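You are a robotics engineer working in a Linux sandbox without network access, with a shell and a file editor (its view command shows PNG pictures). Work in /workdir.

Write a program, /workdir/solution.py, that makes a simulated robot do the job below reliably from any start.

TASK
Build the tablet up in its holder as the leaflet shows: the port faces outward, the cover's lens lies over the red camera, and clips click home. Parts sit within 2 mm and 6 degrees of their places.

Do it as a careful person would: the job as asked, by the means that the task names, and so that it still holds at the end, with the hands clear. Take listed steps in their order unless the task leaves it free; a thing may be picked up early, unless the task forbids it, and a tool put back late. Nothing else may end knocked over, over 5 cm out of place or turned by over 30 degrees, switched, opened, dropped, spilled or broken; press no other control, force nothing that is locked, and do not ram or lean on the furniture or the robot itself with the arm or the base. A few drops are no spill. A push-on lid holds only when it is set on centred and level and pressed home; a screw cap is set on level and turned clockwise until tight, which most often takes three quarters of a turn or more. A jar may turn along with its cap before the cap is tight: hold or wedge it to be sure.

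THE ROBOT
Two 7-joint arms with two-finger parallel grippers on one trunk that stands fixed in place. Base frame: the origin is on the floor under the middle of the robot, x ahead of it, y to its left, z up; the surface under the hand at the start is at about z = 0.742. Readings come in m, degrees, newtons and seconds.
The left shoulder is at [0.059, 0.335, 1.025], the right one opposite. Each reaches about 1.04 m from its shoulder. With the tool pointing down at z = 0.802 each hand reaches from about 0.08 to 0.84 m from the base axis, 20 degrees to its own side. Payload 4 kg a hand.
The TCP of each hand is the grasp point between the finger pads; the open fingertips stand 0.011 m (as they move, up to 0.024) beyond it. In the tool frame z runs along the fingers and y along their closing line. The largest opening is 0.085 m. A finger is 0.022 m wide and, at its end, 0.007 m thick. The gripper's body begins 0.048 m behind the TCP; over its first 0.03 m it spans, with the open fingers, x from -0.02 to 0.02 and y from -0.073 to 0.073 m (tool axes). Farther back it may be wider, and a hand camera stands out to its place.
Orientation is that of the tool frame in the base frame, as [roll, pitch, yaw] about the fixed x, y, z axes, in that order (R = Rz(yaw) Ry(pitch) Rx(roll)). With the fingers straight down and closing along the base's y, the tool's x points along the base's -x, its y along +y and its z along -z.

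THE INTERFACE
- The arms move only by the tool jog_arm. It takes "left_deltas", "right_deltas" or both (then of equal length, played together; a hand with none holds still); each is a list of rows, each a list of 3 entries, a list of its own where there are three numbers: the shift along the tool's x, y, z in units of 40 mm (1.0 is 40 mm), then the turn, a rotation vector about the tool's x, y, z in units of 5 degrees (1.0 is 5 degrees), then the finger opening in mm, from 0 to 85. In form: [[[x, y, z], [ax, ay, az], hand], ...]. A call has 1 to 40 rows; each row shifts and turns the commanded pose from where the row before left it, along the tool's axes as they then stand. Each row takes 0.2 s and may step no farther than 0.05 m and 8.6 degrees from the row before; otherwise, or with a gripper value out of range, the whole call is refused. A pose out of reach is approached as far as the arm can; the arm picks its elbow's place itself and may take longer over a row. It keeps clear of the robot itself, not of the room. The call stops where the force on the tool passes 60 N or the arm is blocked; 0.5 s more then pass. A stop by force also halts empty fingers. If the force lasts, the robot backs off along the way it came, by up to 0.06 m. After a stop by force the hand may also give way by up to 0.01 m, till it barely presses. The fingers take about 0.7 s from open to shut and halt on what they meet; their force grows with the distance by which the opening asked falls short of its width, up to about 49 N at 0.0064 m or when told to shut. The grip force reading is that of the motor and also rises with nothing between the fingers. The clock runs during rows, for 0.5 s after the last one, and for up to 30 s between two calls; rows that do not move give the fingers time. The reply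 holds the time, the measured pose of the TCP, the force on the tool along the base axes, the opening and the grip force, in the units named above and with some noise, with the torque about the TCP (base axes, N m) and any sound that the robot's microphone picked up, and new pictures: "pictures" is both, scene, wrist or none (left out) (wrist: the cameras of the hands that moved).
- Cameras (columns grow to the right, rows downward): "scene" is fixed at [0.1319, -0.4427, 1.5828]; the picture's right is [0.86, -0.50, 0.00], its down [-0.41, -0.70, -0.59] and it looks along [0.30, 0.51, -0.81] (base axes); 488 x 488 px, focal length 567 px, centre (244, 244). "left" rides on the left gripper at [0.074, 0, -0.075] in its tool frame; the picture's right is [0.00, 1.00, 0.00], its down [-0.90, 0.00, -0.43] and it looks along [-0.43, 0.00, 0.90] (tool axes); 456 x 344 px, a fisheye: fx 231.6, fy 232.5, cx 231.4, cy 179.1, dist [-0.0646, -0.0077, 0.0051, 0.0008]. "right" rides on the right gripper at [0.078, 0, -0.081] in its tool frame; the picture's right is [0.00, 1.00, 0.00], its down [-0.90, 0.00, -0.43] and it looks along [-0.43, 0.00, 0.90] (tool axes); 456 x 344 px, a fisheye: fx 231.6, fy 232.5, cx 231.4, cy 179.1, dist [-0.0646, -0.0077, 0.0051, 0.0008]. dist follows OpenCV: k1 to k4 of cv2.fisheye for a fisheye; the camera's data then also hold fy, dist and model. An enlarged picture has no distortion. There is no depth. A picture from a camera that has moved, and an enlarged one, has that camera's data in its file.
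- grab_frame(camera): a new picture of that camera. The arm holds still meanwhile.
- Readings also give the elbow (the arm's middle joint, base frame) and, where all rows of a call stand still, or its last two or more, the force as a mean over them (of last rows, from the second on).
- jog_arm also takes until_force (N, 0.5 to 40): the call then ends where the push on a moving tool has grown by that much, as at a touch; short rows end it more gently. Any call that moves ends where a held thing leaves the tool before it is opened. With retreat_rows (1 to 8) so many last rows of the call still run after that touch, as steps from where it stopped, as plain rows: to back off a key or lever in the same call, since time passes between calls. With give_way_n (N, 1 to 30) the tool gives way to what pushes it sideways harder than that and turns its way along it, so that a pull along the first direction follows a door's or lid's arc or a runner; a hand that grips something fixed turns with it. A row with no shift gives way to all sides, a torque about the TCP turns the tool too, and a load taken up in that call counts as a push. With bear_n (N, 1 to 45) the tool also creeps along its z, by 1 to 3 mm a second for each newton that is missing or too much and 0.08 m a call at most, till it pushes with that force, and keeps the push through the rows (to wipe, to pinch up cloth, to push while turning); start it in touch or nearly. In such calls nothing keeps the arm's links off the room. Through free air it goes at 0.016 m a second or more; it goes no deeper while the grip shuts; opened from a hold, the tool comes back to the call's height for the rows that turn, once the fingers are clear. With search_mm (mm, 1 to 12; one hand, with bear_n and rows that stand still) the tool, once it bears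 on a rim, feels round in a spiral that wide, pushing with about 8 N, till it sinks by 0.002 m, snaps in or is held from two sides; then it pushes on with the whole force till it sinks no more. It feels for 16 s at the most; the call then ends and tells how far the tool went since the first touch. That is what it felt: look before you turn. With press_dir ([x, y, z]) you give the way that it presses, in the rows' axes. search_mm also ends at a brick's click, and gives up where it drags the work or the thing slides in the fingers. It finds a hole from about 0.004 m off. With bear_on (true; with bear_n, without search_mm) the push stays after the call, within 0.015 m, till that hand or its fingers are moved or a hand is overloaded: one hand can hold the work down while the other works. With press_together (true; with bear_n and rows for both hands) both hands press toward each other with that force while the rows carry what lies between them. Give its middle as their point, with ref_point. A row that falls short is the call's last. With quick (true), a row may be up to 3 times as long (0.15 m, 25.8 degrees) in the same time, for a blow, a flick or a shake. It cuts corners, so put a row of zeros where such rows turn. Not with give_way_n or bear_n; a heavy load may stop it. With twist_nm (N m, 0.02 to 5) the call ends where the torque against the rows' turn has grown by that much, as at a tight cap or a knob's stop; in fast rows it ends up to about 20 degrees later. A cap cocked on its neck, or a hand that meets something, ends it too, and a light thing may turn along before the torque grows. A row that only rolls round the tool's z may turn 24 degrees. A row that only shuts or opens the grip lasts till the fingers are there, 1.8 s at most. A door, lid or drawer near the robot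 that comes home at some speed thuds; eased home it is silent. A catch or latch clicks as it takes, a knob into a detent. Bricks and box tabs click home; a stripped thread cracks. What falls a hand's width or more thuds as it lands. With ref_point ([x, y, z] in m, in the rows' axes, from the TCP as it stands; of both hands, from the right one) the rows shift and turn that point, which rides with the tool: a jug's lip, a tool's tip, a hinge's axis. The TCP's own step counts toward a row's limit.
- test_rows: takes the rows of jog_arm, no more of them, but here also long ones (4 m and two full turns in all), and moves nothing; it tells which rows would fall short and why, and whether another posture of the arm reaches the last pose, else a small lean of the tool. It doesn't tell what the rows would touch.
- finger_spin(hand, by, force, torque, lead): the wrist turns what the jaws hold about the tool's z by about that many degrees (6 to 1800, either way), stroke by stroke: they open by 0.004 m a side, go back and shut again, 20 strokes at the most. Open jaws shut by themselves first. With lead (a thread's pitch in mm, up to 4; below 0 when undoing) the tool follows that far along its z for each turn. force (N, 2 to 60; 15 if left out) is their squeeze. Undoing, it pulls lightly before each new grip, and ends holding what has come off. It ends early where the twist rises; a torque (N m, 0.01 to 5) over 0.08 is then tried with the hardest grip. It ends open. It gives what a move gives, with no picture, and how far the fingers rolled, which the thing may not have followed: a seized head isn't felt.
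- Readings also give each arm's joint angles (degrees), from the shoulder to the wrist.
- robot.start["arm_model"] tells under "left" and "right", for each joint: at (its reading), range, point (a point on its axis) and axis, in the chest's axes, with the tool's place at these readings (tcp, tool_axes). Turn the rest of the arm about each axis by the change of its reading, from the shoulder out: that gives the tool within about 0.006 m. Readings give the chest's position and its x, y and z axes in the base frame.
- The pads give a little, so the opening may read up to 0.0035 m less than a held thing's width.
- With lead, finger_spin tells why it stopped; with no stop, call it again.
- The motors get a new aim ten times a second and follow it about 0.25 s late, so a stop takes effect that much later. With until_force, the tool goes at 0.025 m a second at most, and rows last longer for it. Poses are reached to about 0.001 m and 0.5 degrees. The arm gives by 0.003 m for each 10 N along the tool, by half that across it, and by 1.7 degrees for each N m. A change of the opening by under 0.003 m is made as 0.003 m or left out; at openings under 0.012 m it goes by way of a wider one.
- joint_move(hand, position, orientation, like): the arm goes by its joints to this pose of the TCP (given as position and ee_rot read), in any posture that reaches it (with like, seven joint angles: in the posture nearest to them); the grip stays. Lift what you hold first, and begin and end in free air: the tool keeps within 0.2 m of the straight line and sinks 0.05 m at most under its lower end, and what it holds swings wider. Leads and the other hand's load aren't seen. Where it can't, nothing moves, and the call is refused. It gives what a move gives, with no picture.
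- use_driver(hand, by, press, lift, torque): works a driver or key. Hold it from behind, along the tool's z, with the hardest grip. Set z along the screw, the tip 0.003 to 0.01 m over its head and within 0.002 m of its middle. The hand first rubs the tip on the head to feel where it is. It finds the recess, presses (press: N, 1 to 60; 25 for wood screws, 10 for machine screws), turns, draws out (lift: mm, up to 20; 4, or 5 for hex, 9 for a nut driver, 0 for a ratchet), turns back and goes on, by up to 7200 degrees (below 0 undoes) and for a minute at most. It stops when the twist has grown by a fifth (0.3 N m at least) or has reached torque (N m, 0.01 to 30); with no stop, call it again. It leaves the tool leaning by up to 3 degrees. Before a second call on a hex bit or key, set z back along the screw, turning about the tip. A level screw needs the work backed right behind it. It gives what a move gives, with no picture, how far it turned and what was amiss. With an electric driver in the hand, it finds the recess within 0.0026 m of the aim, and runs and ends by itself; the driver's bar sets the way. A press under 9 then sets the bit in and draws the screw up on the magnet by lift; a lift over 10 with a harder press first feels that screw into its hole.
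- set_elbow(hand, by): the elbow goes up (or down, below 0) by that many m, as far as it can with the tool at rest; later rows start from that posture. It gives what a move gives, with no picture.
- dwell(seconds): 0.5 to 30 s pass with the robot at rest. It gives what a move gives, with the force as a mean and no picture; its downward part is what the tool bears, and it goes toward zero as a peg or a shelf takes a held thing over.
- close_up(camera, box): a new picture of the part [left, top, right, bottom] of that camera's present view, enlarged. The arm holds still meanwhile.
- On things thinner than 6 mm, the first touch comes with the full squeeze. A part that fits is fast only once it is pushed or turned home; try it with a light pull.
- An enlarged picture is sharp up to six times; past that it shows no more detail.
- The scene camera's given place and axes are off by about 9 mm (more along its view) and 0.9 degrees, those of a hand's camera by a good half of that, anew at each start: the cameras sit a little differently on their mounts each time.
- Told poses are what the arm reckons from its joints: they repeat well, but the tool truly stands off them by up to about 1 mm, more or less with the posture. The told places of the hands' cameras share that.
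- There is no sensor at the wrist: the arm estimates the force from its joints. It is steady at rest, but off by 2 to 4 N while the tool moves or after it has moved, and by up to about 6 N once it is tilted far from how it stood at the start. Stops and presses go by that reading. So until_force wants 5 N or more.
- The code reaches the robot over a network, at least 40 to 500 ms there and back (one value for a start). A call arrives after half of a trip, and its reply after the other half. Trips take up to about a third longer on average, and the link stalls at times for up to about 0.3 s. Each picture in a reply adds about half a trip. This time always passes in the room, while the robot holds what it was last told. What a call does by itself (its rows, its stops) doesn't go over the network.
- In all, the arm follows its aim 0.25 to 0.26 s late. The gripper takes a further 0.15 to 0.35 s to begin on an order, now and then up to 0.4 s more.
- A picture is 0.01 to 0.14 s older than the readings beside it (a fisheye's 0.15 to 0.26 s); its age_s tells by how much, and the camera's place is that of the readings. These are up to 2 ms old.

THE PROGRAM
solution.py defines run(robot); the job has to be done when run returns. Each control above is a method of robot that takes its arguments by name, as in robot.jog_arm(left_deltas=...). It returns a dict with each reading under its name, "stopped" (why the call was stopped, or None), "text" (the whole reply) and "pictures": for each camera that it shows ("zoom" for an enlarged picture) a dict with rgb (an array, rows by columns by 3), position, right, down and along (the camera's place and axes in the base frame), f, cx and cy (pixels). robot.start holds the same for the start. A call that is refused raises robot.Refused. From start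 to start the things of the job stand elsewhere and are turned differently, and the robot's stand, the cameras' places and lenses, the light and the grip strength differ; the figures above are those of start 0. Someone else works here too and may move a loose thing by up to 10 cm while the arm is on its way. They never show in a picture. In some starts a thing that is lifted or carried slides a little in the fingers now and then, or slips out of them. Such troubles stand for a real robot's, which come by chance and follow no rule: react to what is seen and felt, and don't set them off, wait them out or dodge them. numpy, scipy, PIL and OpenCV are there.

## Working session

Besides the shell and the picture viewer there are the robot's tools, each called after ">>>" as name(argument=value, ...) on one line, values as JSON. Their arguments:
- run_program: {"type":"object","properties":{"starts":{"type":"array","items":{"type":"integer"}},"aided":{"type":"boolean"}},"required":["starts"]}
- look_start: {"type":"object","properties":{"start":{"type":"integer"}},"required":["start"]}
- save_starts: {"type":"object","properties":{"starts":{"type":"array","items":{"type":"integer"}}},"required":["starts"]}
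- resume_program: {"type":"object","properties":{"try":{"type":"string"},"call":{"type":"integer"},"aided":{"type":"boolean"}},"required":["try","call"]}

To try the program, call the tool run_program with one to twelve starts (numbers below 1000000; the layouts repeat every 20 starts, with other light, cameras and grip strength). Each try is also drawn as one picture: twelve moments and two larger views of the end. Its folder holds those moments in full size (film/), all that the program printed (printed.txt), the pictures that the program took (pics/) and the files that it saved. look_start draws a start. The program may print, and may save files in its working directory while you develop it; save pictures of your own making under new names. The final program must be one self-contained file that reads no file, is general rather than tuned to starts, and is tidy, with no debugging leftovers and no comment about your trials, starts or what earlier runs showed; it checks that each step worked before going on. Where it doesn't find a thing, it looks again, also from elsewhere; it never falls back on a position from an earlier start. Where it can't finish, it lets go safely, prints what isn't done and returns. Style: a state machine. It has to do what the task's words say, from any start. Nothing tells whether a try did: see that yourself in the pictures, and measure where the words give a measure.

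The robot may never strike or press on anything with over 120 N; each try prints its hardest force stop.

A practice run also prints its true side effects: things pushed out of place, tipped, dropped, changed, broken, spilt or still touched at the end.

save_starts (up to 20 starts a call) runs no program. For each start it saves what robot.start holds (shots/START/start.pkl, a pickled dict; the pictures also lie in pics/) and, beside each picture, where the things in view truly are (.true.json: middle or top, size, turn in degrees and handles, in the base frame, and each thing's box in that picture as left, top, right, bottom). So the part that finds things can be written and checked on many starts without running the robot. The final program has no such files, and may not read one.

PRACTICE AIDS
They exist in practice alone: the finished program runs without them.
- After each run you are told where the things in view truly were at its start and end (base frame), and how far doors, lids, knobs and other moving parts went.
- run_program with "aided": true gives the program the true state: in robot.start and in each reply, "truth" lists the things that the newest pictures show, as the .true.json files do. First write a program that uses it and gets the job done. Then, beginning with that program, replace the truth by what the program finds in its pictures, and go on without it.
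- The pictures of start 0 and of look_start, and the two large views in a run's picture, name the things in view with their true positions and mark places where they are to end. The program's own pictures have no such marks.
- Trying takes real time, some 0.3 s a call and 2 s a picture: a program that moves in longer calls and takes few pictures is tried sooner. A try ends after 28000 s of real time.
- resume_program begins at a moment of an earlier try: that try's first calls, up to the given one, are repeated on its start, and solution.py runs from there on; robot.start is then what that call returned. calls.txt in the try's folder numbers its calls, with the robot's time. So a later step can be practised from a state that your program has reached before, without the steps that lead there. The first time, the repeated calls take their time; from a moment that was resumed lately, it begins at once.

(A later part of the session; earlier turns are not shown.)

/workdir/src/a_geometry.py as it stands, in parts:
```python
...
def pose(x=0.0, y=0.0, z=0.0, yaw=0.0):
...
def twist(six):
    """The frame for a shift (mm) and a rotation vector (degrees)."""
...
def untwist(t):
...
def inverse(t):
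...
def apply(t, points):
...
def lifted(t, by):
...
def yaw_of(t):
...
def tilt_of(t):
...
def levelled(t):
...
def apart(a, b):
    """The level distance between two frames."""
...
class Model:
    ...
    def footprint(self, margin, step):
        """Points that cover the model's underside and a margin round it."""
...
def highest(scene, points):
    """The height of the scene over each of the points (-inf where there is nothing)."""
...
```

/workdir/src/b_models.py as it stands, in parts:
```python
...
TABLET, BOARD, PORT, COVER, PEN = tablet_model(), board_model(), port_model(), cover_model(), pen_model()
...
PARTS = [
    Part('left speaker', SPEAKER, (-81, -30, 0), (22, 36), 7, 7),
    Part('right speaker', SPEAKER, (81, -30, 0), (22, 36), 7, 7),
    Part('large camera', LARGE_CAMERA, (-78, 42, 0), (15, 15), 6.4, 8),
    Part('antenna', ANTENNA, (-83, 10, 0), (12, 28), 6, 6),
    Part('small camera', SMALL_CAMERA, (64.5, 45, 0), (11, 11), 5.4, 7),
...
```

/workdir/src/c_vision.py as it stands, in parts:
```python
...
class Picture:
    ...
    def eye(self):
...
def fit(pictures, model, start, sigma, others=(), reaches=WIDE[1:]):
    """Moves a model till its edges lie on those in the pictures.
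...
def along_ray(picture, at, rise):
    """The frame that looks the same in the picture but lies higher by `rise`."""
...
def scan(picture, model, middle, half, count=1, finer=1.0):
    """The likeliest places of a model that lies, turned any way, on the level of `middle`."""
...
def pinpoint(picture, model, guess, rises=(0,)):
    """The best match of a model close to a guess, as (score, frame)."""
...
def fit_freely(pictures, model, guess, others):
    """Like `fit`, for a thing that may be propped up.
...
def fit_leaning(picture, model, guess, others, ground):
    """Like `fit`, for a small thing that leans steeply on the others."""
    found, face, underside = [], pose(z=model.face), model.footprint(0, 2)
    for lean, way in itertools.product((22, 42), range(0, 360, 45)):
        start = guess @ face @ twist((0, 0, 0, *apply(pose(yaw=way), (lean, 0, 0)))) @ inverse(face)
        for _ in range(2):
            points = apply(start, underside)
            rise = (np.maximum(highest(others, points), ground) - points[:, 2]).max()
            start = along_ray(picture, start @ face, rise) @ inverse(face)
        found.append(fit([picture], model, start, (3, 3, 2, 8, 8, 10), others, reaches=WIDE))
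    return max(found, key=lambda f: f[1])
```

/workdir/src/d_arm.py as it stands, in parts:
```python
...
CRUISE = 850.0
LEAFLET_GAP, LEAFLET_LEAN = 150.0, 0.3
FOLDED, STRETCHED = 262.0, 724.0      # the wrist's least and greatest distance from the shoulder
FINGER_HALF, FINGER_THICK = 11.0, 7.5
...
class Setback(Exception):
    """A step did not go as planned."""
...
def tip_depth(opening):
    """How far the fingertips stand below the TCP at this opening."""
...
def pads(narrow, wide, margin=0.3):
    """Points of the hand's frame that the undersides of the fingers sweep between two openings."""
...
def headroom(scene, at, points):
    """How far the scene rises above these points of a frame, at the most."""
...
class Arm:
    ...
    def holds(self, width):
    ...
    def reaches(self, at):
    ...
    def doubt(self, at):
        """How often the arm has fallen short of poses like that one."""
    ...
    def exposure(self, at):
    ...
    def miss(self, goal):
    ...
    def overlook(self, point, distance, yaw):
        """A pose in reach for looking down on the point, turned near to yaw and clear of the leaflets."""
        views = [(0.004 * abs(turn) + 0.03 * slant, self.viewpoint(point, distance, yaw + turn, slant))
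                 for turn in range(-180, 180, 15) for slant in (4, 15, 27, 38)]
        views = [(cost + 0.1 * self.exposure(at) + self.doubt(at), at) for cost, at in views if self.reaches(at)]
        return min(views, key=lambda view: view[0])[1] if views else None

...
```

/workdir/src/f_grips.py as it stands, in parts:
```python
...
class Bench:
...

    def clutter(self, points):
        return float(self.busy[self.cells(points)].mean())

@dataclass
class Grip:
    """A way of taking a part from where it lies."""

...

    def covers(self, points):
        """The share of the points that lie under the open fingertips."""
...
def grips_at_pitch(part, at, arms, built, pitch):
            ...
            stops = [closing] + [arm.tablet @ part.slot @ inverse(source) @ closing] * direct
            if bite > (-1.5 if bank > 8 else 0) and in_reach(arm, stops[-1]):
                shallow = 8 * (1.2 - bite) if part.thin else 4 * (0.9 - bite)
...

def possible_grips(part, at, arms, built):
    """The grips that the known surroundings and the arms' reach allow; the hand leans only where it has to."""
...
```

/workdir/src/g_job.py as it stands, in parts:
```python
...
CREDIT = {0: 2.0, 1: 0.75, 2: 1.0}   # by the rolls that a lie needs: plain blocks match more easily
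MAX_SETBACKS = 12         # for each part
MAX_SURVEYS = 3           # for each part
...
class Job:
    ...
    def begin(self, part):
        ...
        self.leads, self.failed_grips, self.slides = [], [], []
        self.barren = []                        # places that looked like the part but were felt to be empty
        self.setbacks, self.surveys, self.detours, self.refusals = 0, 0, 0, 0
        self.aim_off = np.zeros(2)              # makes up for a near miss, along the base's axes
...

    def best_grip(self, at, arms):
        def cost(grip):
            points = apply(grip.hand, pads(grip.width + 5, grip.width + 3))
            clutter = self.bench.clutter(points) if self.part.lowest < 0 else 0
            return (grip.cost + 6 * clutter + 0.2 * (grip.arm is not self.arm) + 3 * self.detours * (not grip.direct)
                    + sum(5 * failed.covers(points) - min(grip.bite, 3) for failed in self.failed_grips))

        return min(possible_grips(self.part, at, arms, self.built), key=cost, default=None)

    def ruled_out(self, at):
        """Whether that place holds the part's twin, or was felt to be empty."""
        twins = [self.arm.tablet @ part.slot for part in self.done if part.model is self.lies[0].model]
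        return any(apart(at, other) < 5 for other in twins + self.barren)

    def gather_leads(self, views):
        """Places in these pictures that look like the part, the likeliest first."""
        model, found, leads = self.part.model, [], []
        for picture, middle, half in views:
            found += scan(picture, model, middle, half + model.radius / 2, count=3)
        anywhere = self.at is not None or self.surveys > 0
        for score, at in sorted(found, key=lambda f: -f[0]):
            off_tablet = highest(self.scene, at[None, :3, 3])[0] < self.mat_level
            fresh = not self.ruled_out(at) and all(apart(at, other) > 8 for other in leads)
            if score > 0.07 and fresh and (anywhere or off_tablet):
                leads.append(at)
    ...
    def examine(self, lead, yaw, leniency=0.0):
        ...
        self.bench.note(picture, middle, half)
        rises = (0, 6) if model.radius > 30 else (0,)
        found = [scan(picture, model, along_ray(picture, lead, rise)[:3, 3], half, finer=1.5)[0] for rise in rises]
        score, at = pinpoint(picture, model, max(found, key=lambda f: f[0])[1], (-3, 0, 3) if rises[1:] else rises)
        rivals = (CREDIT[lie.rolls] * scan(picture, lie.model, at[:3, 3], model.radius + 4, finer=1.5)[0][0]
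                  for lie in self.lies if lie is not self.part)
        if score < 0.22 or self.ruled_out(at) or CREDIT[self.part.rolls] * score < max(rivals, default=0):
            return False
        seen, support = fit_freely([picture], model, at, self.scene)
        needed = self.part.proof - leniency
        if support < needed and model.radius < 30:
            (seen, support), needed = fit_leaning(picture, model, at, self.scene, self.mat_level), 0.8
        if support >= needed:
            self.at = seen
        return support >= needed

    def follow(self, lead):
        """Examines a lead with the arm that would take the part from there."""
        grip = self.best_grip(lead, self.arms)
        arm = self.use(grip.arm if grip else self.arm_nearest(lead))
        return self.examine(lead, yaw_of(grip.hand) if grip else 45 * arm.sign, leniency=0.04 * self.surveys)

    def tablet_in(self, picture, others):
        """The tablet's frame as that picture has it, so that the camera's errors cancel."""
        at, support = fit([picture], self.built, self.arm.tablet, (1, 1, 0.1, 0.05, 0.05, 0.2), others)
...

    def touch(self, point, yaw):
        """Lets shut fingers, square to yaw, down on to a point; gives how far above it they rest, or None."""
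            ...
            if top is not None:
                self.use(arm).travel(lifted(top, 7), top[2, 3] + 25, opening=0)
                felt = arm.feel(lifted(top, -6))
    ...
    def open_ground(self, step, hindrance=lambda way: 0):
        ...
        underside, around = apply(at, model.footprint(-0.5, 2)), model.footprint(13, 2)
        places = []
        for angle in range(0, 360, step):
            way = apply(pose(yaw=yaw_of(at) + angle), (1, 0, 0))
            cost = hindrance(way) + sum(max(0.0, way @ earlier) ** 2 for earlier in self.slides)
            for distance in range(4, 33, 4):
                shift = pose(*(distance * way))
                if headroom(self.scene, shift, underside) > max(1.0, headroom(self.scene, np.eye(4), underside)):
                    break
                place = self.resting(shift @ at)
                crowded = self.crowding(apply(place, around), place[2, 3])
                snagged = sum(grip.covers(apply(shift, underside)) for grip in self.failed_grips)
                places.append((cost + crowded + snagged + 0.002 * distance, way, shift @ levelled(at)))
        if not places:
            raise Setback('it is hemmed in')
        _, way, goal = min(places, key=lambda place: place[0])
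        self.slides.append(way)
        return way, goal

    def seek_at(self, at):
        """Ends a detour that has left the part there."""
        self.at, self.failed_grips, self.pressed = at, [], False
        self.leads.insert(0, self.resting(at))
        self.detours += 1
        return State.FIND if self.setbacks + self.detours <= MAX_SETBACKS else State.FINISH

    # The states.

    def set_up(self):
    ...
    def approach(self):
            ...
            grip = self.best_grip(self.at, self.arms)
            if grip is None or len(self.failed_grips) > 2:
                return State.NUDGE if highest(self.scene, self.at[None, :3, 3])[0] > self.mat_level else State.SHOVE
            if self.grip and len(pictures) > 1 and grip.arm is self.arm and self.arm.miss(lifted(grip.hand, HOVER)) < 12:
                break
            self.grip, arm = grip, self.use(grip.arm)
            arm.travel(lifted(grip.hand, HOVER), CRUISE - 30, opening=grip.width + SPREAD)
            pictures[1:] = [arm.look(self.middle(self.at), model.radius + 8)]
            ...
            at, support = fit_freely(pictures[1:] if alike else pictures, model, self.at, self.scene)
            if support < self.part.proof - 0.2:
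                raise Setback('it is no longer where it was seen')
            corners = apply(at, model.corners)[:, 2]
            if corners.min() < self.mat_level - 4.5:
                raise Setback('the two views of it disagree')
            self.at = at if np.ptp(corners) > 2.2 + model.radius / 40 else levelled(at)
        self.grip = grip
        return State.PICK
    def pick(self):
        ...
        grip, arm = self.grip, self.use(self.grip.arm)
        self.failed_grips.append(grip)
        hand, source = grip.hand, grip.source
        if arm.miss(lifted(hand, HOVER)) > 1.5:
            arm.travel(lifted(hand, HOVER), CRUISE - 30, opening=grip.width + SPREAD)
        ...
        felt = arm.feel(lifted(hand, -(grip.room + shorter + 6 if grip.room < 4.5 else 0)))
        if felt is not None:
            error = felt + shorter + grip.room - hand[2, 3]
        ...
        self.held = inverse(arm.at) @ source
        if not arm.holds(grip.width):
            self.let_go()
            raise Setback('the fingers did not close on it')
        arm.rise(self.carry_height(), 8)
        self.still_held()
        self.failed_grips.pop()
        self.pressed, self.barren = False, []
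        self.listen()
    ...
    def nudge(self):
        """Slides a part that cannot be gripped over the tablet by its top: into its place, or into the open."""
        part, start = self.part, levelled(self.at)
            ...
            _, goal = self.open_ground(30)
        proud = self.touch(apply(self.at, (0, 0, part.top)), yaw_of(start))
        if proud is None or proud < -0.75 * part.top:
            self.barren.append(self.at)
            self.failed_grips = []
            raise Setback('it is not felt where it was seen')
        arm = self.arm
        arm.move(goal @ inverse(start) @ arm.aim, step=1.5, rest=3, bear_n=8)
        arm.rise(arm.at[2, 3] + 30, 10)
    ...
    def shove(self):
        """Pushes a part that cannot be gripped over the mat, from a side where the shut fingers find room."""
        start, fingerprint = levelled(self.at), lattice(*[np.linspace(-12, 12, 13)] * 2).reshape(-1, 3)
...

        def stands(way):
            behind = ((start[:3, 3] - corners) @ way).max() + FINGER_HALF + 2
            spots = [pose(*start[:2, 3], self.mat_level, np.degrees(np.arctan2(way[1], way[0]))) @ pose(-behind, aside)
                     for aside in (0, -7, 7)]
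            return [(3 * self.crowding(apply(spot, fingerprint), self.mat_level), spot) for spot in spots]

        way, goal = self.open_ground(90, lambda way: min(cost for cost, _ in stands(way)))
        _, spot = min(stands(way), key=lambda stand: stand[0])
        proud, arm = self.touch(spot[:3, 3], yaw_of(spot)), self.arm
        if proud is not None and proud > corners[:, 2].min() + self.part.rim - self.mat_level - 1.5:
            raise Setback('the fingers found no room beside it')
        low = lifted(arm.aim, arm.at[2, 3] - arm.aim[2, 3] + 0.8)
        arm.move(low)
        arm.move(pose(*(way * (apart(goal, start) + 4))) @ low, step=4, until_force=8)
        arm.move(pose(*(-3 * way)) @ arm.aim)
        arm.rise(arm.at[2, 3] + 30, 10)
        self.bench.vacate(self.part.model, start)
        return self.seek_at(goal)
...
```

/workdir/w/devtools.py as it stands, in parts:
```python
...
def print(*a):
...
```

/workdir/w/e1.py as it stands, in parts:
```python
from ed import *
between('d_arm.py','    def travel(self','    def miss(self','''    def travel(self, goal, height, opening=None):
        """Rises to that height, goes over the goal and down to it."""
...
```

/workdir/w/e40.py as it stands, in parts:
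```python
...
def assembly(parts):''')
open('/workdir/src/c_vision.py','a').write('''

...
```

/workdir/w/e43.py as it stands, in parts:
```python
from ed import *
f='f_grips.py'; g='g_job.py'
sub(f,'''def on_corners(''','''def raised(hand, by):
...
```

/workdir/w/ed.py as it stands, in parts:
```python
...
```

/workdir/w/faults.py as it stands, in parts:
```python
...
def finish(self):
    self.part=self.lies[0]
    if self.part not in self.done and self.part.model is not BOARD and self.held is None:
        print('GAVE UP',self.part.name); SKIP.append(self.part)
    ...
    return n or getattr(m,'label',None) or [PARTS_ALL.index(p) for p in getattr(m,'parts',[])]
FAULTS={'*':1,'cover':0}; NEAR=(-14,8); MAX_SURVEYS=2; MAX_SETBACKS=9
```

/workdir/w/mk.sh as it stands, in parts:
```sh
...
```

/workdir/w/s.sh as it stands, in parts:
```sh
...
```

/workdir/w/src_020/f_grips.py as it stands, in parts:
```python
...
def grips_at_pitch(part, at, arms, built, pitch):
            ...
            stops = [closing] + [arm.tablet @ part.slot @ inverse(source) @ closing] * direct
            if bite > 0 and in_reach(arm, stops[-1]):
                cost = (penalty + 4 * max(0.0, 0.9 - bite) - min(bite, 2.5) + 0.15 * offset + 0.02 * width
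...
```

View /workdir/w/a.png

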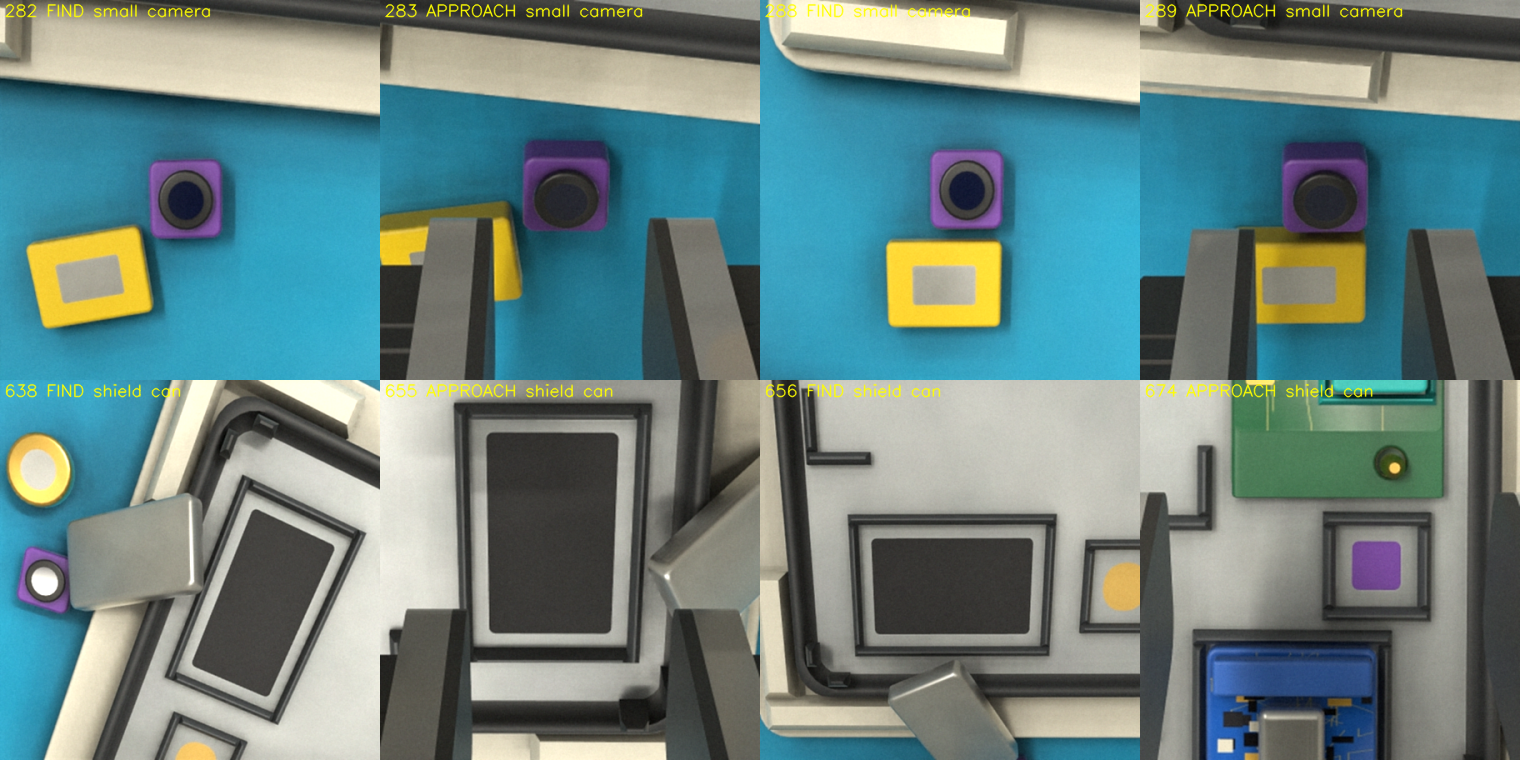

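```bash
cd /workdir/w && cp -r ../src src_bak038 && cat > e44.py <<'EOF'
from ed import *
f='f_grips.py'; g='g_job.py'; d='d_arm.py'
sub(f,"if bite > (-1.5 if bank > 8 else 0) and in_reach","if bite > 0 and in_reach")
between(f,'def possible_grips(',None,'''def possible_grips(part, at, arms, built, cramped=False):
    """The grips that the known surroundings and the arms' reach allow; the hand leans only where it has to."""
    grips = []
    for pitches in ((0, PITCH),) if part.thin else ((0,), (PITCH / 2, PITCH)):
        if cramped or not grips:
            grips += [grip for pitch in pitches for grip in grips_at_pitch(part, at, arms, built, pitch)]
    return grips
''')
between(f,'    def clutter(','\n\n@dataclass','''    def clutter(self, points, weights=1.0):
        return float(np.mean(self.busy[self.cells(points)] * weights))
''')
sub(f,'''    def covers(self, points):''','''    def footprint(self):
        """Points under and beside the open fingertips, and how low the fingers come at each: 1 is the lowest."""
        points = apply(self.hand, pads(self.width + 5, self.width + 3) * (1, 1, 0) - (0, 0, tip_depth(self.width)))
        return points, np.clip(1 - (points[:, 2] - points[:, 2].min()) / 8, 0, 1)

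    def covers(self, points):''')

# leaflets
sub(d,"LEAFLET_GAP, LEAFLET_LEAN = 150.0, 0.3","LEAFLET_GAP, LEAFLET_LEAN = 150.0, 0.3\nLEAFLET_FOOT = 200.0      # what seems to lie farther than this beyond the tablet is a picture on a leaflet")
between(d,'''        views = [(0.004 * abs(turn)''','''        return min(views''','''        views = [(0.004 * abs(turn) + 0.03 * slant + 5 * (farther - 1), self.viewpoint(point, farther * distance, yaw + turn, slant))
                 for turn in range(-180, 180, 15) for slant in (4, 15, 27, 38) for farther in (1, 1.35)]
        views = [(cost + 0.1 * self.exposure(at) + self.doubt(at), at) for cost, at in views if self.reaches(at)]
''')

between(g,'    def best_grip(','    def gather_leads(','''    def best_grip(self, at, arms):
        def cost(grip):
            points, lowness = grip.footprint()
            clutter = self.bench.clutter(points, lowness) if self.part.lowest < 0 else 0
            return (grip.cost + 6 * clutter + 0.2 * (grip.arm is not self.arm) + 3 * self.detours * (not grip.direct)
                    + sum(5 * failed.covers(points) * lowness.mean() - min(grip.bite, 3) for failed in self.failed_grips))

        return min(possible_grips(self.part, at, arms, self.built, bool(self.failed_grips)), key=cost, default=None)

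    def on_tablet(self, at):
        return highest(self.scene, at[None, :3, 3])[0] > self.mat_level

    def ruled_out(self, at):
        """Whether what looks like the part there is its twin, a print, or something that twice was not felt."""
        tablet, original = self.arm.tablet, self.lies[0].model
        taken = [part for part in (PARTS if self.part.rolls else self.done) if part.model is original]
        return (any(apart(at, tablet @ part.slot) < (9 if self.part.rolls else 5) for part in taken)
                or at[0, 3] > tablet[0, 3] + LEAFLET_FOOT
                or sum(apart(at, blank) < 4 + original.radius / 3 for blank in self.blanks) > 1)

''')
sub(g,'''            off_tablet = highest(self.scene, at[None, :3, 3])[0] < self.mat_level
''','')
sub(g,"(anywhere or off_tablet)","(anywhere or not self.on_tablet(at))")
sub(g,"self.barren = []                        # places that looked like the part but were felt to be empty","self.blanks = []                        # places where the part was seen but not felt")
between(g,'''        rises = (0, 6) if model.radius > 30''','''    def follow(self''','''        rises = (0, 6) if model.radius > 30 else (0,)
        found = [match for rise in rises
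                 for match in scan(picture, model, along_ray(picture, lead, rise)[:3, 3], half, count=3, finer=1.5)]
        guesses = [at for _, at in sorted(found, key=lambda f: -f[0]) if not self.ruled_out(at)]
        return any(self.confirm(picture, guess, leniency) for guess in guesses[:2])

    def confirm(self, picture, guess, leniency):
        """Tells whether a match in the picture is the part; the poorer the match, the better its edges have to fit."""
        part, model = self.part, self.part.model
        score, at = pinpoint(picture, model, guess, (-3, 0, 3) if model.radius > 30 else (0,))
        rivals = (CREDIT[lie.rolls] * scan(picture, lie.model, at[:3, 3], model.radius + 4, finer=1.5)[0][0]
                  for lie in self.lies if lie is not part)
        if score < (0.22 if part.rolls else 0.14) or self.ruled_out(at) or CREDIT[part.rolls] * score < max(rivals, default=0):
            return False
        seen, support = fit_freely([picture], model, at, self.scene)
        needed = part.proof - leniency if score > 0.22 else 0.72
        if support < needed:
            (seen, support), needed = fit_leaning(picture, model, at, self.scene, self.mat_level), 0.8
        if support >= needed:
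            self.at = seen
        return support >= needed

''')
sub('c_vision.py','for a small thing that leans','for a thing that leans')
sub('c_vision.py','''    found, face, underside = [], pose(z=model.face), model.footprint(0, 2)
    for lean, way in itertools.product((22, 42), range(0, 360, 45)):
        start = guess @ face @ twist((0, 0, 0, *apply(pose(yaw=way), (lean, 0, 0)))) @ inverse(face)
''','''    found, face, underside = [], pose(z=model.face), model.footprint(0, 2)
    for lean, way in itertools.product((22, 42), range(0, 360, 45)):
        start = guess @ face @ twist((0, 0, 0, *apply(pose(yaw=way), (lean, 0, 0)))) @ inverse(face)
        if np.ptp(apply(start, model.corners)[:, 2]) > 36:
            continue
''')
sub('c_vision.py','''    return max(found, key=lambda f: f[1])''','''    return max(found, key=lambda f: f[1], default=(guess, 0.0))''')

sub(g,'''    def touch(self, point, yaw):''','''    def touch(self, point, yaw, leeway=7.0):''')
sub(g,"self.use(arm).travel(lifted(top, 7), top[2, 3] + 25, opening=0)","self.use(arm).travel(lifted(top, leeway), top[2, 3] + leeway + 18, opening=0)")
between(g,'''        places = []
        for angle''','''    def seek_at(''','''        places = []
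        for angle in range(0, 360, step):
            way = apply(pose(yaw=yaw_of(at) + angle), (1, 0, 0))
            cost = hindrance(way) + sum(max(0.0, way @ tried) ** 2 for origin, tried in self.slides if apart(origin, at) < 8)
            for distance in range(4, 57, 4):
                shift = pose(*(distance * way))
                if headroom(self.scene, shift, underside) > max(1.0, headroom(self.scene, np.eye(4), underside)):
                    break
                place = self.resting(shift @ at)
                crowded = self.crowding(apply(place, around), place[2, 3])
                snagged = sum(grip.covers(apply(shift, underside)) for grip in self.failed_grips)
                back = sum(apart(origin, place) < 12 for origin, _ in self.slides)
                if self.arm_nearest(place).exposure(lifted(place, 30)) < 10:
                    places.append((cost + crowded + snagged + back + 0.002 * distance, way, shift @ levelled(at)))
        if not places:
            raise Setback('it is hemmed in')
        _, way, goal = min(places, key=lambda place: place[0])
        self.slides.append((at, way))
        return way, goal

    def way_to_free(self):
        """How a part that cannot be gripped is moved: flat on the mat it is mostly shoved, otherwise mostly nudged."""
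        on_mat = apply(self.at, self.part.model.corners)[:, 2].min() < self.mat_level + 2.5
        flat, for_a_change = tilt_of(self.at) < 8, len(self.slides) % 3 == 2
        return State.SHOVE if on_mat and flat != for_a_change else State.NUDGE

''')
sub(g,"            self.barren = []\n","            self.blanks = []\n")
sub(g,"                return State.NUDGE if highest(self.scene, self.at[None, :3, 3])[0] > self.mat_level else State.SHOVE","                return self.way_to_free()")
sub(g,"self.arm.miss(lifted(grip.hand, HOVER))","self.arm.miss(raised(grip.hand, HOVER))")
sub(g,"arm.travel(lifted(grip.hand, HOVER)","arm.travel(raised(grip.hand, HOVER)")
between(g,'''            if support < self.part.proof - 0.2:
                raise Setback('it is no longer''','''            self.at = at if np.ptp''','''            corners = apply(at, model.corners)[:, 2]
            if support < self.part.proof - 0.2 or corners.min() < self.mat_level - 4.5:
                self.failed_grips += [grip] * (support > 0.15)
                raise Setback('it is not seen there from close by')
''')
between(g,'''        if arm.miss(lifted(hand, HOVER)) > 1.5''','''        if felt is not None:''','''        if arm.miss(raised(hand, HOVER)) > 1.5:
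            arm.travel(raised(hand, HOVER), CRUISE - 30, opening=grip.width + SPREAD)
        if arm.move(raised(hand, HOVER - 2), raised(hand, grip.bite + 4), step=5, until_force=8):
            raise Setback('a finger met something on the way down')
        shorter = tip_depth(grip.width) - tip_depth(grip.width + SPREAD)
        felt = arm.feel(raised(hand, -(grip.room + shorter + 6 if grip.room < 4.5 else 0)))
''')
sub(g,'''        if not arm.holds(grip.width):
            self.let_go()
''','''        if not arm.holds(grip.width):
            self.blanks += [source] * (arm.squeeze < 6 and self.on_tablet(source) and not self.part.thin)
            self.let_go()
''')
sub(g,"self.pressed, self.barren = False, []","self.pressed, self.blanks = False, []")
between(g,'''        proud = self.touch(apply(self.at, (0, 0, part.top))''','''        arm.move(goal @ inverse(start)''','''        proud, arm = self.touch(apply(self.at, (0, 0, part.top)), yaw_of(start), leeway=16), self.arm
        if proud is None or proud < -0.75 * part.top or headroom(self.scene, arm.at, pads(0, 0, -3)) > -0.8:
            self.blanks += [self.at] * 2
            self.failed_grips = []
            raise Setback('it is not felt where it was seen')
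''')
between(g,'''        def stands(way):''','''        low = lifted(arm.aim''','''        def stands(way):
            """Spots behind the part as (cost, frame), and how high the part reaches at that end."""
            rear = corners[(corners @ way).argmin()]
            behind = (start[:3, 3] - rear) @ way + FINGER_HALF + 2
            for aside in (0, -7, 7):
                spot = pose(*start[:2, 3], self.mat_level, np.degrees(np.arctan2(way[1], way[0]))) @ pose(-behind, aside)
                rise = max(0.0, headroom(self.scene, spot, fingerprint))
                reach = rear[2] + self.part.rim - spot[2, 3] - rise
                clutter = 0.2 if rise else self.bench.clutter(apply(spot, fingerprint))
                yield 3 * clutter + 4 * (reach < 2.5 and rise > 0), lifted(spot, rise), reach

        way, goal = self.open_ground(90, lambda way: min(stand[0] for stand in stands(way)))
        _, spot, reach = min(stands(way), key=lambda stand: stand[0])
        proud, arm = self.touch(spot[:3, 3], yaw_of(spot), leeway=24), self.arm
        if proud is not None and proud > max(0.8, reach - 1.5):
            raise Setback('the fingers found no room beside it')
''')
sub(g,'''"""Spots behind the part as (cost, frame), and how high the part reaches at that end."""''','''"""Spots behind the part, each with its cost and with how far the part's near end rises over it."""''')
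sub(g,'''"""Slides a part that cannot be gripped over the tablet by its top: into its place, or into the open."""''','''"""Slides a part that cannot be gripped by its top: into its place, or into the open."""''')
sub(g,'''"""Pushes a part that cannot be gripped over the mat, from a side where the shut fingers find room."""''','''"""Pushes a part that cannot be gripped into the open, from a side where the shut fingers find room."""''')
sub(g,"            self.barren.append(self.at)\n            raise Setback('it is not felt in its place')","            self.blanks += [self.at] * 2\n            raise Setback('it is not felt in its place')")
sub(g,'''        arm = self.use(grip.arm if grip else self.arm_nearest(lead))
''','''        arm = self.use(grip.arm if grip else self.arm_nearest(lead))
''')
EOF
python3 e44.py && grep -n "barren" ../src/*; ./mk.sh && echo ok
```

```text
ok
```

```bash
cd /workdir/w && cat > e45.py <<'EOF'
from ed import *
g='g_job.py'
sub(g,"or sum(apart(at, blank) < 4 + original.radius / 3 for blank in self.blanks) > 1)","or any(apart(at, blank) < 4 + original.radius / 3 for blank in self.blanks))")
sub(g,"or something that twice was not felt.","or something that was not felt.")
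sub(g,"self.blanks += [self.at] * 2","self.blanks.append(self.at)",2)
sub(g,"self.failed_grips += [grip] * (support > 0.15)","self.failed_grips.append(grip)")
sub(g,"            self.blanks += [source] * (arm.squeeze < 6 and self.on_tablet(source) and not self.part.thin)\n","            self.failed_grips += [grip] * (MAX_FAILED_GRIPS if arm.squeeze < 6 and self.on_tablet(source) else 0)\n")
sub(g,"len(self.failed_grips) > 2:","len(self.failed_grips) > MAX_FAILED_GRIPS:")
sub(g,"MAX_SETBACKS = 12 ","MAX_FAILED_GRIPS = 2      # at one place; then the part is moved\nMAX_SETBACKS = 14 ")
sub(g,'''            self.at = seen
''','''            self.at = seen
            self.failed_grips = [grip for grip in self.failed_grips if apart(grip.source, seen) < 15]
''')
EOF
python3 e45.py && ./mk.sh && sed -n '/def approach/,/def carry(/p' ../src/g_job.py && cat > t55.py <<'EOF'
from lib import *
import sys
cases=[('038_start10',163,[0,1,2,3,4,5,6,7,8,9,10,11],12),('038_start10',165,[0,1,2,3,4,5,6,7,8,9,10,11],12),('038_start6',277,[0,2,3,4,5,6],7),('038_start3',282,[0,2,3],4)]
for run,i,done,k in cases:
    L=Log(run); j=fake_job(L,done); j.begin(PARTS[k])
    at=j.at=L.shots[i]['at']; print(run,i,apply(inverse(j.arm.tablet),at[:3,3]),tilt_of(at))
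    P=L.get(i)[0][0]; j.bench.mat=None; j.bench.note(L.pic(L.L['views'][0][0]),*L.L['views'][0][1:]); j.bench.note(P,at[:3,3],j.part.model.radius+16)
    t=time.time(); g=j.best_grip(at,j.arms)
    print('  grip',g and (g.width,round(g.bite,1),round(g.room,1),g.direct,round(tilt_of(g.hand)),round(g.cost,1)),'%.1fs'%(time.time()-t), j.way_to_free())
    if g:
        j.failed_grips=[g]; t=time.time(); g=j.best_grip(at,j.arms); print('  2nd',(g.width,round(g.bite,1),round(g.room,1),g.direct,round(tilt_of(g.hand)),round(g.cost,1)),untwist(inverse(j.arm.tablet)@g.hand),'%.1fs'%(time.time()-t)); j.failed_grips=[]
    way,goal=j.open_ground(30); print('  slide',way@j.arm.tablet[:3,:3],apart(goal,at))
EOF
python3 t55.py
```

```text
    def approach(self):
        """Hovers over the grip; the view from there, with the one from above, gives height and tilt."""
        model, pictures = self.part.model, [self.picture]
        for _ in range(3):
            grip = self.best_grip(self.at, self.arms)
            if grip is None or len(self.failed_grips) > MAX_FAILED_GRIPS:
                return self.way_to_free()
            if self.grip and len(pictures) > 1 and grip.arm is self.arm and self.arm.miss(raised(grip.hand, HOVER)) < 12:
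                break
            self.grip, arm = grip, self.use(grip.arm)
            arm.travel(raised(grip.hand, HOVER), CRUISE - 30, opening=grip.width + SPREAD)
            pictures[1:] = [arm.look(self.middle(self.at), model.radius + 8)]
            rays = [unit(picture.eye - self.at[:3, 3]) for picture in pictures]
            alike = rays[0] @ rays[1] > np.cos(np.radians(18)) and model.radius < 30
            at, support = fit_freely(pictures[1:] if alike else pictures, model, self.at, self.scene)
            corners = apply(at, model.corners)[:, 2]
            if support < self.part.proof - 0.2 or corners.min() < self.mat_level - 4.5:
                self.failed_grips.append(grip)
                raise Setback('it is not seen there from close by')
            self.at = at if np.ptp(corners) > 2.2 + model.radius / 40 else levelled(at)
        self.grip = grip
        return State.PICK

    def pick(self):
        """Feels for the ground beside the part, closes at the planned height and lifts."""
        grip, arm = self.grip, self.use(self.grip.arm)
        self.failed_grips.append(grip)
        hand, source = grip.hand, grip.source
        if arm.miss(raised(hand, HOVER)) > 1.5:
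            arm.travel(raised(hand, HOVER), CRUISE - 30, opening=grip.width + SPREAD)
        if arm.move(raised(hand, HOVER - 2), raised(hand, grip.bite + 4), step=5, until_force=8):
            raise Setback('a finger met something on the way down')
        shorter = tip_depth(grip.width) - tip_depth(grip.width + SPREAD)
        felt = arm.feel(raised(hand, -(grip.room + shorter + 6 if grip.room < 4.5 else 0)))
        if felt is not None:
            error = felt + shorter + grip.room - hand[2, 3]
            on_ground = apply(arm.at, pads(arm.width, arm.width))[:, 2].min() < self.mat_level + 0.8
            if error < (1.8 if on_ground else 1.2):
                hand, source = lifted(hand, error), lifted(source, error)
            elif error - grip.room < grip.bite - 0.5:
                hand = lifted(hand, max(0.0, error - grip.room + 0.3))
            else:
                raise Setback('a finger met something beside it')
        if self.part.thin and grip.room < 0.5:
            arm.move(lifted(hand, -1.5))
        else:
            arm.sink(hand)
        arm.move(opening=grip.width - (2 if self.part.thin else 5), rest=5)
        self.held = inverse(arm.at) @ source
        if not arm.holds(grip.width):
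            self.failed_grips += [grip] * (MAX_FAILED_GRIPS if arm.squeeze < 6 and self.on_tablet(source) else 0)
            self.let_go()
            raise Setback('the fingers did not close on it')
        arm.rise(self.carry_height(), 8)
        self.still_held()
        self.failed_grips.pop()
        self.pressed, self.blanks = False, []
        self.listen()
        self.bench.vacate(self.part.model, source)
        return State.CARRY if grip.direct else State.SET_ASIDE

    def carry(self):
038_start10 163 [  3.31 -73.1    1.3 ] 16.111897912629406
  grip None 1.9s State.NUDGE
  slide [-0.18 -0.98  0.  ] 56.00000000000002
038_start10 165 [  2.9  -94.35  -2.38] 11.528651529868498
  grip None 2.0s State.NUDGE
  slide [-0.6 -0.8  0. ] 55.99999999999999
038_start6 277 [113.06 -74.61  -3.52] 33.71778341484761
  grip None 0.1s State.NUDGE
  slide [-0.44 -0.9   0.  ] 52.000000000000014
038_start3 282 [126.78 -13.36 -11.53] 0.3094534965869611
  grip (11, np.float64(1.1), np.float64(2.8), True, 0, np.float64(0.6)) 1.7s State.SHOVE
  2nd (11, np.float64(1.7), np.float64(2.6), True, 13, np.float64(1.4)) [ 137.69  -12.03   17.02   18.89    0.92 -172.37] 5.2s
  slide [0.8 0.6 0. ] 32.000000000000014
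```

```bash
cd /workdir/w && python3 - <<'EOF'
from ed import *
sub('g_job.py','pads(0, 0, -3)) > -0.8','pads(0, 0)) > -0.8')
sub('/workdir/w/faults.py',"FAULTS={'*':1,'cover':0}; NEAR=(-14,8); MAX_SURVEYS=2; MAX_SETBACKS=9","FAULTS={'*':0,'right speaker':1,'main board':1,'shield can':1,'left battery':1,'right battery':1,'cover':1}; NEAR=(-14,8)")
sub('/workdir/w/faults.py',"if self.part not in self.done and self.part.model is not BOARD and self.held is None:","if False:")
EOF
./mk.sh w/devtools.py w/faults.py; ls -ld --time-style=full-iso /workdir/runs/03[3-8]* | awk '{print $6,$7,$9}'
```

```text
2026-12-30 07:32:02.163902367 /workdir/runs/033_start104
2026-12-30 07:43:58.691932589 /workdir/runs/034_start113
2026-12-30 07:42:39.847929264 /workdir/runs/034_start114
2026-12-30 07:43:58.011932561 /workdir/runs/034_start115
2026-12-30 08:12:01.840003582 /workdir/runs/035_start201
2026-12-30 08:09:44.771997800 /workdir/runs/035_start213
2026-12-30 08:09:27.783997084 /workdir/runs/035_start214
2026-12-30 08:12:40.448005210 /workdir/runs/035_start215
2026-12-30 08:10:42.732000245 /workdir/runs/035_start216
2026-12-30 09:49:59.416251488 /workdir/runs/036_start4
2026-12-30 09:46:53.584243650 /workdir/runs/036_start9
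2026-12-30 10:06:31.312293325 /workdir/runs/037_start11
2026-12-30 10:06:58.984294492 /workdir/runs/037_start2
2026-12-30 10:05:05.384289700 /workdir/runs/037_start7
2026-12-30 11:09:18.880452234 /workdir/runs/038_start10
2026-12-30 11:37:44.856524190 /workdir/runs/038_start3
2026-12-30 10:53:55.428413285 /workdir/runs/038_start6
```

>>> run_program(starts=[3,6,10,15], aided=true)

```text
start 3: the program ran to its end; ended at 1585 s after 615 calls; force stops 0; side effects: none; picture: runs/039_start3/film.png
truly, at the start (base frame, m): tablet speaker middle [0.375, -0.083, 0.745], turned -110.0 degrees; tablet speaker middle [0.587, 0.178, 0.745], turned -89.0 degrees; antenna block middle [0.292, 0.172, 0.745], turned 11.0 degrees; vibration motor middle [0.374, -0.149, 0.745], turned -88.0 degrees; charging port board middle [0.42, 0.061, 0.745], turned 128.0 degrees; large camera middle [0.351, 0.001, 0.746], turned 147.0 degrees; small camera middle [0.451, -0.092, 0.745], turned -142.0 degrees; tablet main board middle [0.44, -0.175, 0.751], turned -90.0 degrees; tablet battery middle [0.593, -0.127, 0.745], turned 162.0 degrees; tablet battery middle [0.688, -0.23, 0.743], turned -96.0 degrees; battery bridge middle [0.337, -0.24, 0.744], turned -164.0 degrees; battery bridge middle [0.302, -0.013, 0.744], turned 42.0 degrees; shield can middle [0.392, -0.197, 0.744], turned 147.0 degrees; card reader middle [0.493, -0.095, 0.744], turned 13.0 degrees; modem module middle [0.262, -0.056, 0.742], turned -10.0 degrees; tablet back cover middle [0.444, 0.229, 0.753], turned 4.0 degrees
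truly, at the end (base frame, m): tablet speaker middle [0.49, -0.04, 0.757], turned -90.0 degrees; tablet speaker middle [0.49, 0.121, 0.757], turned -90.0 degrees; antenna block middle [0.53, 0.124, 0.757], turned -90.0 degrees; vibration motor middle [0.525, -0.04, 0.757], turned -67.0 degrees; charging port board middle [0.552, -0.044, 0.757], turned -90.0 degrees; large camera middle [0.562, 0.119, 0.758], turned 180.0 degrees; small camera middle [0.565, -0.024, 0.757], turned -91.0 degrees; tablet main board middle [0.56, 0.04, 0.756], turned -90.0 degrees; tablet battery middle [0.501, 0.074, 0.757], turned -90.0 degrees; tablet battery middle [0.502, 0.008, 0.757], turned -90.0 degrees; battery bridge middle [0.541, 0.007, 0.759], turned 90.0 degrees; battery bridge middle [0.541, 0.073, 0.759], turned 90.0 degrees; shield can middle [0.563, 0.04, 0.759], turned 91.0 degrees; card reader middle [0.565, 0.071, 0.759], turned -90.0 degrees; modem module middle [0.565, 0.009, 0.759], turned -90.0 degrees; tablet back cover middle [0.52, 0.04, 0.768], turned -90.0 degrees
The tablet is built.

start 6: the program ran to its end; ended at 1453 s after 576 calls; force stops 0; side effects: none; picture: runs/039_start6/film.png
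truly, at the start (base frame, m): tablet speaker middle [0.312, 0.205, 0.745], turned -26.0 degrees; tablet speaker middle [0.612, -0.021, 0.745], turned -135.0 degrees; antenna block middle [0.317, -0.252, 0.745], turned 115.0 degrees; vibration motor middle [0.564, -0.218, 0.745], turned 100.0 degrees; charging port board middle [0.358, 0.149, 0.745], turned 17.0 degrees; large camera middle [0.469, -0.197, 0.746], turned 50.0 degrees; small camera middle [0.419, -0.325, 0.745], turned -17.0 degrees; tablet main board middle [0.383, -0.237, 0.744], turned -93.0 degrees; tablet battery middle [0.594, -0.33, 0.745], turned -175.0 degrees; tablet battery middle [0.392, -0.02, 0.745], turned 75.0 degrees; battery bridge middle [0.504, -0.231, 0.744], turned 171.0 degrees; battery bridge middle [0.325, -0.194, 0.744], turned 36.0 degrees; shield can middle [0.466, -0.264, 0.744], turned 80.0 degrees; card reader middle [0.376, 0.046, 0.744], turned -7.0 degrees; modem module middle [0.339, 0.107, 0.744], turned 12.0 degrees; tablet back cover middle [0.504, 0.148, 0.753], turned 1.0 degrees
truly, at the end (base frame, m): tablet speaker middle [0.49, 0.021, 0.757], turned -90.0 degrees; tablet speaker middle [0.489, -0.141, 0.757], turned -90.0 degrees; antenna block middle [0.529, 0.023, 0.757], turned -90.0 degrees; vibration motor middle [0.525, -0.14, 0.757], turned 119.0 degrees; charging port board middle [0.553, -0.144, 0.757], turned -90.0 degrees; large camera middle [0.561, 0.018, 0.758], turned 90.0 degrees; small camera middle [0.565, -0.124, 0.757], turned 3.0 degrees; tablet main board middle [0.56, -0.06, 0.756], turned -90.0 degrees; tablet battery middle [0.594, -0.33, 0.745], turned -175.0 degrees; tablet battery middle [0.392, -0.02, 0.745], turned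 75.0 degrees; battery bridge middle [0.504, -0.231, 0.744], turned 171.0 degrees; battery bridge middle [0.325, -0.194, 0.744], turned 36.0 degrees; shield can middle [0.506, -0.195, 0.757], turned 29.0 degrees; card reader middle [0.565, -0.029, 0.759], turned 90.0 degrees; modem module middle [0.565, -0.091, 0.759], turned 90.0 degrees; tablet back cover middle [0.504, 0.148, 0.753], turned 1.0 degrees
Not done: shield can, left battery, right battery, left bridge, right bridge, cover, pen

start 10: the program ran to its end; ended at 1559 s after 611 calls; force stops 0; side effects: none; picture: runs/039_start10/film.png
truly, at the start (base frame, m): tablet speaker middle [0.42, 0.141, 0.745], turned 124.0 degrees; tablet speaker middle [0.511, -0.019, 0.745], turned -117.0 degrees; antenna block middle [0.361, -0.022, 0.743], turned 173.0 degrees; vibration motor middle [0.581, -0.233, 0.745], turned -132.0 degrees; charging port board middle [0.453, -0.072, 0.745], turned -154.0 degrees; large camera middle [0.714, -0.029, 0.746], turned 49.0 degrees; small camera middle [0.723, 0.013, 0.745], turned 130.0 degrees; tablet main board middle [0.533, -0.257, 0.751], turned -91.0 degrees; tablet battery middle [0.664, -0.216, 0.745], turned -91.0 degrees; tablet battery middle [0.65, -0.298, 0.745], turned -76.0 degrees; battery bridge middle [0.526, -0.154, 0.744], turned 177.0 degrees; battery bridge middle [0.441, -0.019, 0.744], turned -153.0 degrees; shield can middle [0.473, -0.131, 0.744], turned 128.0 degrees; card reader middle [0.478, -0.272, 0.744], turned 35.0 degrees; modem module middle [0.532, -0.117, 0.744], turned 95.0 degrees; tablet back cover middle [0.606, 0.12, 0.753], turned 0.0 degrees
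truly, at the end (base frame, m): tablet speaker middle [0.59, -0.14, 0.757], turned 90.0 degrees; tablet speaker middle [0.591, 0.021, 0.757], turned -90.0 degrees; antenna block middle [0.631, 0.024, 0.757], turned 90.0 degrees; charging port board middle [0.654, -0.144, 0.757], turned -90.0 degrees; tablet main board middle [0.66, -0.06, 0.756], turned -90.0 degrees; tablet battery middle [0.602, -0.026, 0.757], turned -90.0 degrees; tablet battery middle [0.602, -0.092, 0.757], turned -90.0 degrees; battery bridge middle [0.642, -0.026, 0.759], turned -90.0 degrees; battery bridge middle [0.642, -0.092, 0.759], turned -90.0 degrees; shield can middle [0.663, -0.06, 0.759], turned 90.0 degrees; card reader middle [0.665, -0.029, 0.759], turned 90.0 degrees; modem module middle [0.665, -0.091, 0.759], turned 90.0 degrees; tablet back cover middle [0.621, -0.059, 0.768], turned -90.0 degrees; tablet pen middle [0.579, -0.059, 0.77], turned -90.0 degrees; pressing pad middle [0.425, -0.45, 0.744], turned -90.0 degrees; round cell middle [0.44, 0.475, 0.751], turned -180.0 degrees
The tablet is built.

start 15: the program ran to its end; ended at 1473 s after 625 calls; force stops 0; side effects: none; picture: runs/039_start15/film.png
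truly, at the start (base frame, m): tablet speaker middle [0.521, -0.036, 0.745], turned -174.0 degrees; tablet speaker middle [0.43, -0.235, 0.745], turned 5.0 degrees; antenna block middle [0.361, -0.277, 0.743], turned -19.0 degrees; vibration motor middle [0.416, 0.069, 0.745], turned -8.0 degrees; charging port board middle [0.711, 0.025, 0.745], turned 159.0 degrees; large camera middle [0.365, 0.049, 0.744], turned -2.0 degrees; small camera middle [0.414, 0.139, 0.745], turned 110.0 degrees; tablet main board middle [0.541, -0.247, 0.751], turned -95.0 degrees; tablet battery middle [0.624, -0.211, 0.745], turned -76.0 degrees; tablet battery middle [0.664, -0.313, 0.745], turned -176.0 degrees; battery bridge middle [0.601, -0.292, 0.744], turned 134.0 degrees; battery bridge middle [0.506, -0.372, 0.744], turned 33.0 degrees; shield can middle [0.468, -0.039, 0.744], turned -94.0 degrees; card reader middle [0.468, 0.063, 0.744], turned 174.0 degrees; modem module middle [0.517, 0.029, 0.744], turned 2.0 degrees; tablet back cover middle [0.609, 0.158, 0.753], turned -2.0 degrees
truly, at the end (base frame, m): tablet speaker middle [0.591, 0.02, 0.757], turned 90.0 degrees; tablet speaker middle [0.59, -0.141, 0.757], turned -90.0 degrees; antenna block middle [0.63, 0.023, 0.757], turned 90.0 degrees; vibration motor middle [0.626, -0.141, 0.757], turned -22.0 degrees; large camera middle [0.662, 0.018, 0.758], turned 0.0 degrees; small camera middle [0.665, -0.125, 0.757], turned 0.0 degrees; tablet main board middle [0.66, -0.06, 0.756], turned -90.0 degrees; tablet battery middle [0.603, -0.093, 0.757], turned -90.0 degrees; tablet battery middle [0.602, -0.027, 0.757], turned -90.0 degrees; battery bridge middle [0.642, -0.093, 0.759], turned -90.0 degrees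; battery bridge middle [0.642, -0.027, 0.759], turned 90.0 degrees; shield can middle [0.663, -0.06, 0.759], turned -88.0 degrees; card reader middle [0.665, -0.029, 0.759], turned 91.0 degrees; modem module middle [0.666, -0.091, 0.759], turned -90.0 degrees; tablet back cover middle [0.621, -0.06, 0.768], turned -90.0 degrees; tablet pen middle [0.579, -0.06, 0.77], turned -90.0 degrees
The tablet is built.
```

```bash
cd /workdir && w/s.sh 039 130 50
```

```text
== /workdir/runs/039_start10/
      1 true, fault: right speaker pic 30 [([36.0, -53.0, 6.0], 7)]
      1 right speaker, carry: let fall by the harness
      1 antenna, pick: the fingers did not close on it
      1 true, fault: main board pic 59 [([109.0, -29.0, 4.0], 15)]
      1 main board, carry: let fall by the harness
      1 true, fault: shield can pic 76 [([46.0, -85.0, -11.0], 0)]
      1 shield can, carry: let fall by the harness
      1 shield can, approach: it is not seen there from close by
      1 true, fault: left battery pic 86 [([116.0, 30.0, -0.0], 26)]
      1 left battery, carry: let fall by the harness
      1 true, fault: right battery pic 95 [([114.0, -2.0, -0.0], 26)]
      1 right battery, carry: let fall by the harness
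      1 true, fault: cover pic 115 [([-102.0, -5.0, 10.0], 7)]
      1 cover, carry: let fall by the harness
      1 The tablet is built.
snaps: 7
== /workdir/runs/039_start15/
      1 true, fault: right speaker pic 29 [([95.0, -56.0, 10.0], 0)]
      1 right speaker, carry: let fall by the harness
      1 true, fault: main board pic 60 [([96.0, -19.0, 8.0], 13)]
      1 main board, carry: let fall by the harness
      1 shield can, pick: it slipped out of the fingers
      1 true, fault: shield can pic 77 [([-14.0, -55.0, 5.0], 3)]
      1 shield can, carry: let fall by the harness
      1 true, fault: left battery pic 84 [([114.0, 15.0, 5.0], 11)]
      1 left battery, carry: let fall by the harness
      1 NUDGE left battery [call 401, 920 s, cpu 260]
      1 true, fault: right battery pic 92 [([110.0, 0.0, 2.0], 29)]
      1 right battery, carry: let fall by the harness
      1 true, fault: cover pic 114 [([-95.0, -4.0, 11.0], 7)]
      1 cover, carry: let fall by the harness
      1    [574] STOP stopped in row 15 (left hand): the held thing left the tool; the commanded pose is now the measured one
      1 cover, carry: it slipped out of the fingers
      1 The tablet is built.
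snaps: 7
== /workdir/runs/039_start3/
      1 left speaker, approach: it is not seen there from close by
      1 true, fault: right speaker pic 35 [([85.0, -51.0, 8.0], 13)]
      1 right speaker, carry: let fall by the harness
      1 true, fault: main board pic 63 [([104.0, -13.0, 6.0], 16)]
      1 main board, carry: let fall by the harness
      1 true, fault: shield can pic 78 [([120.0, -27.0, -4.0], 19)]
      1 shield can, carry: let fall by the harness
      1 shield can, pick: the fingers did not close on it
      1 NUDGE shield can [call 358, 892 s, cpu 240]
      1 shield can, nudge: it is not felt where it was seen
      1 true, fault: left battery pic 91 [([113.0, 45.0, 4.0], 18)]
      1 left battery, carry: let fall by the harness
      1 NUDGE left battery [call 419, 1058 s, cpu 292]
      1 true, fault: right battery pic 99 [([120.0, 32.0, 0.0], 23)]
      1 right battery, carry: let fall by the harness
      1 true, fault: cover pic 120 [([-109.0, -46.0, 11.0], 6)]
      1 cover, carry: let fall by the harness
      1 The tablet is built.
snaps: 7
== /workdir/runs/039_start6/
      1 true, fault: right speaker pic 29 [([-14.0, 71.0, 2.0], 33)]
      1 right speaker, carry: let fall by the harness
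      1 true, fault: main board pic 58 [([109.0, -87.0, -6.0], 16)]
      1 main board, carry: let fall by the harness
      1 NUDGE main board [call 256, 582 s, cpu 169]
      1 NUDGE main board [call 265, 614 s, cpu 178]
      1 main board, pick: the fingers did not close on it
      1 true, fault: shield can pic 80 [([136.0, -15.0, 3.0], 90)]
      1 shield can, carry: let fall by the harness
      1 shield can, pick: the fingers did not close on it
      1 NUDGE shield can [call 401, 948 s, cpu 265]
      1 shield can, nudge: it is not felt where it was seen
      1 NUDGE shield can [call 411, 991 s, cpu 277]
      1 shield can, nudge: it is not felt where it was seen
      3 shield can, pick: the fingers did not close on it
      1 NUDGE shield can [call 456, 1125 s, cpu 328]
      1 shield can, nudge: it is not felt where it was seen
      1 shield can, pick: the fingers did not close on it
      1 NUDGE shield can [call 480, 1191 s, cpu 355]
      1 shield can, nudge: it is not felt where it was seen
      1 shield can, pick: the fingers did not close on it
      1 NUDGE shield can [call 502, 1261 s, cpu 385]
      1 shield can, nudge: it is not felt where it was seen
      1 SURVEY shield can [call 518, 1314 s, cpu 406]
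      1 NUDGE shield can [call 548, 1376 s, cpu 426]
      1 shield can, nudge: it is not felt where it was seen
      1 NUDGE shield can [call 558, 1406 s, cpu 439]
      1 shield can, nudge: it is not felt where it was seen
      1 shield can, pick: the fingers did not close on it
      1 Not done: shield can, left battery, right battery, left bridge, right bridge, cover, pen
snaps: 2
```

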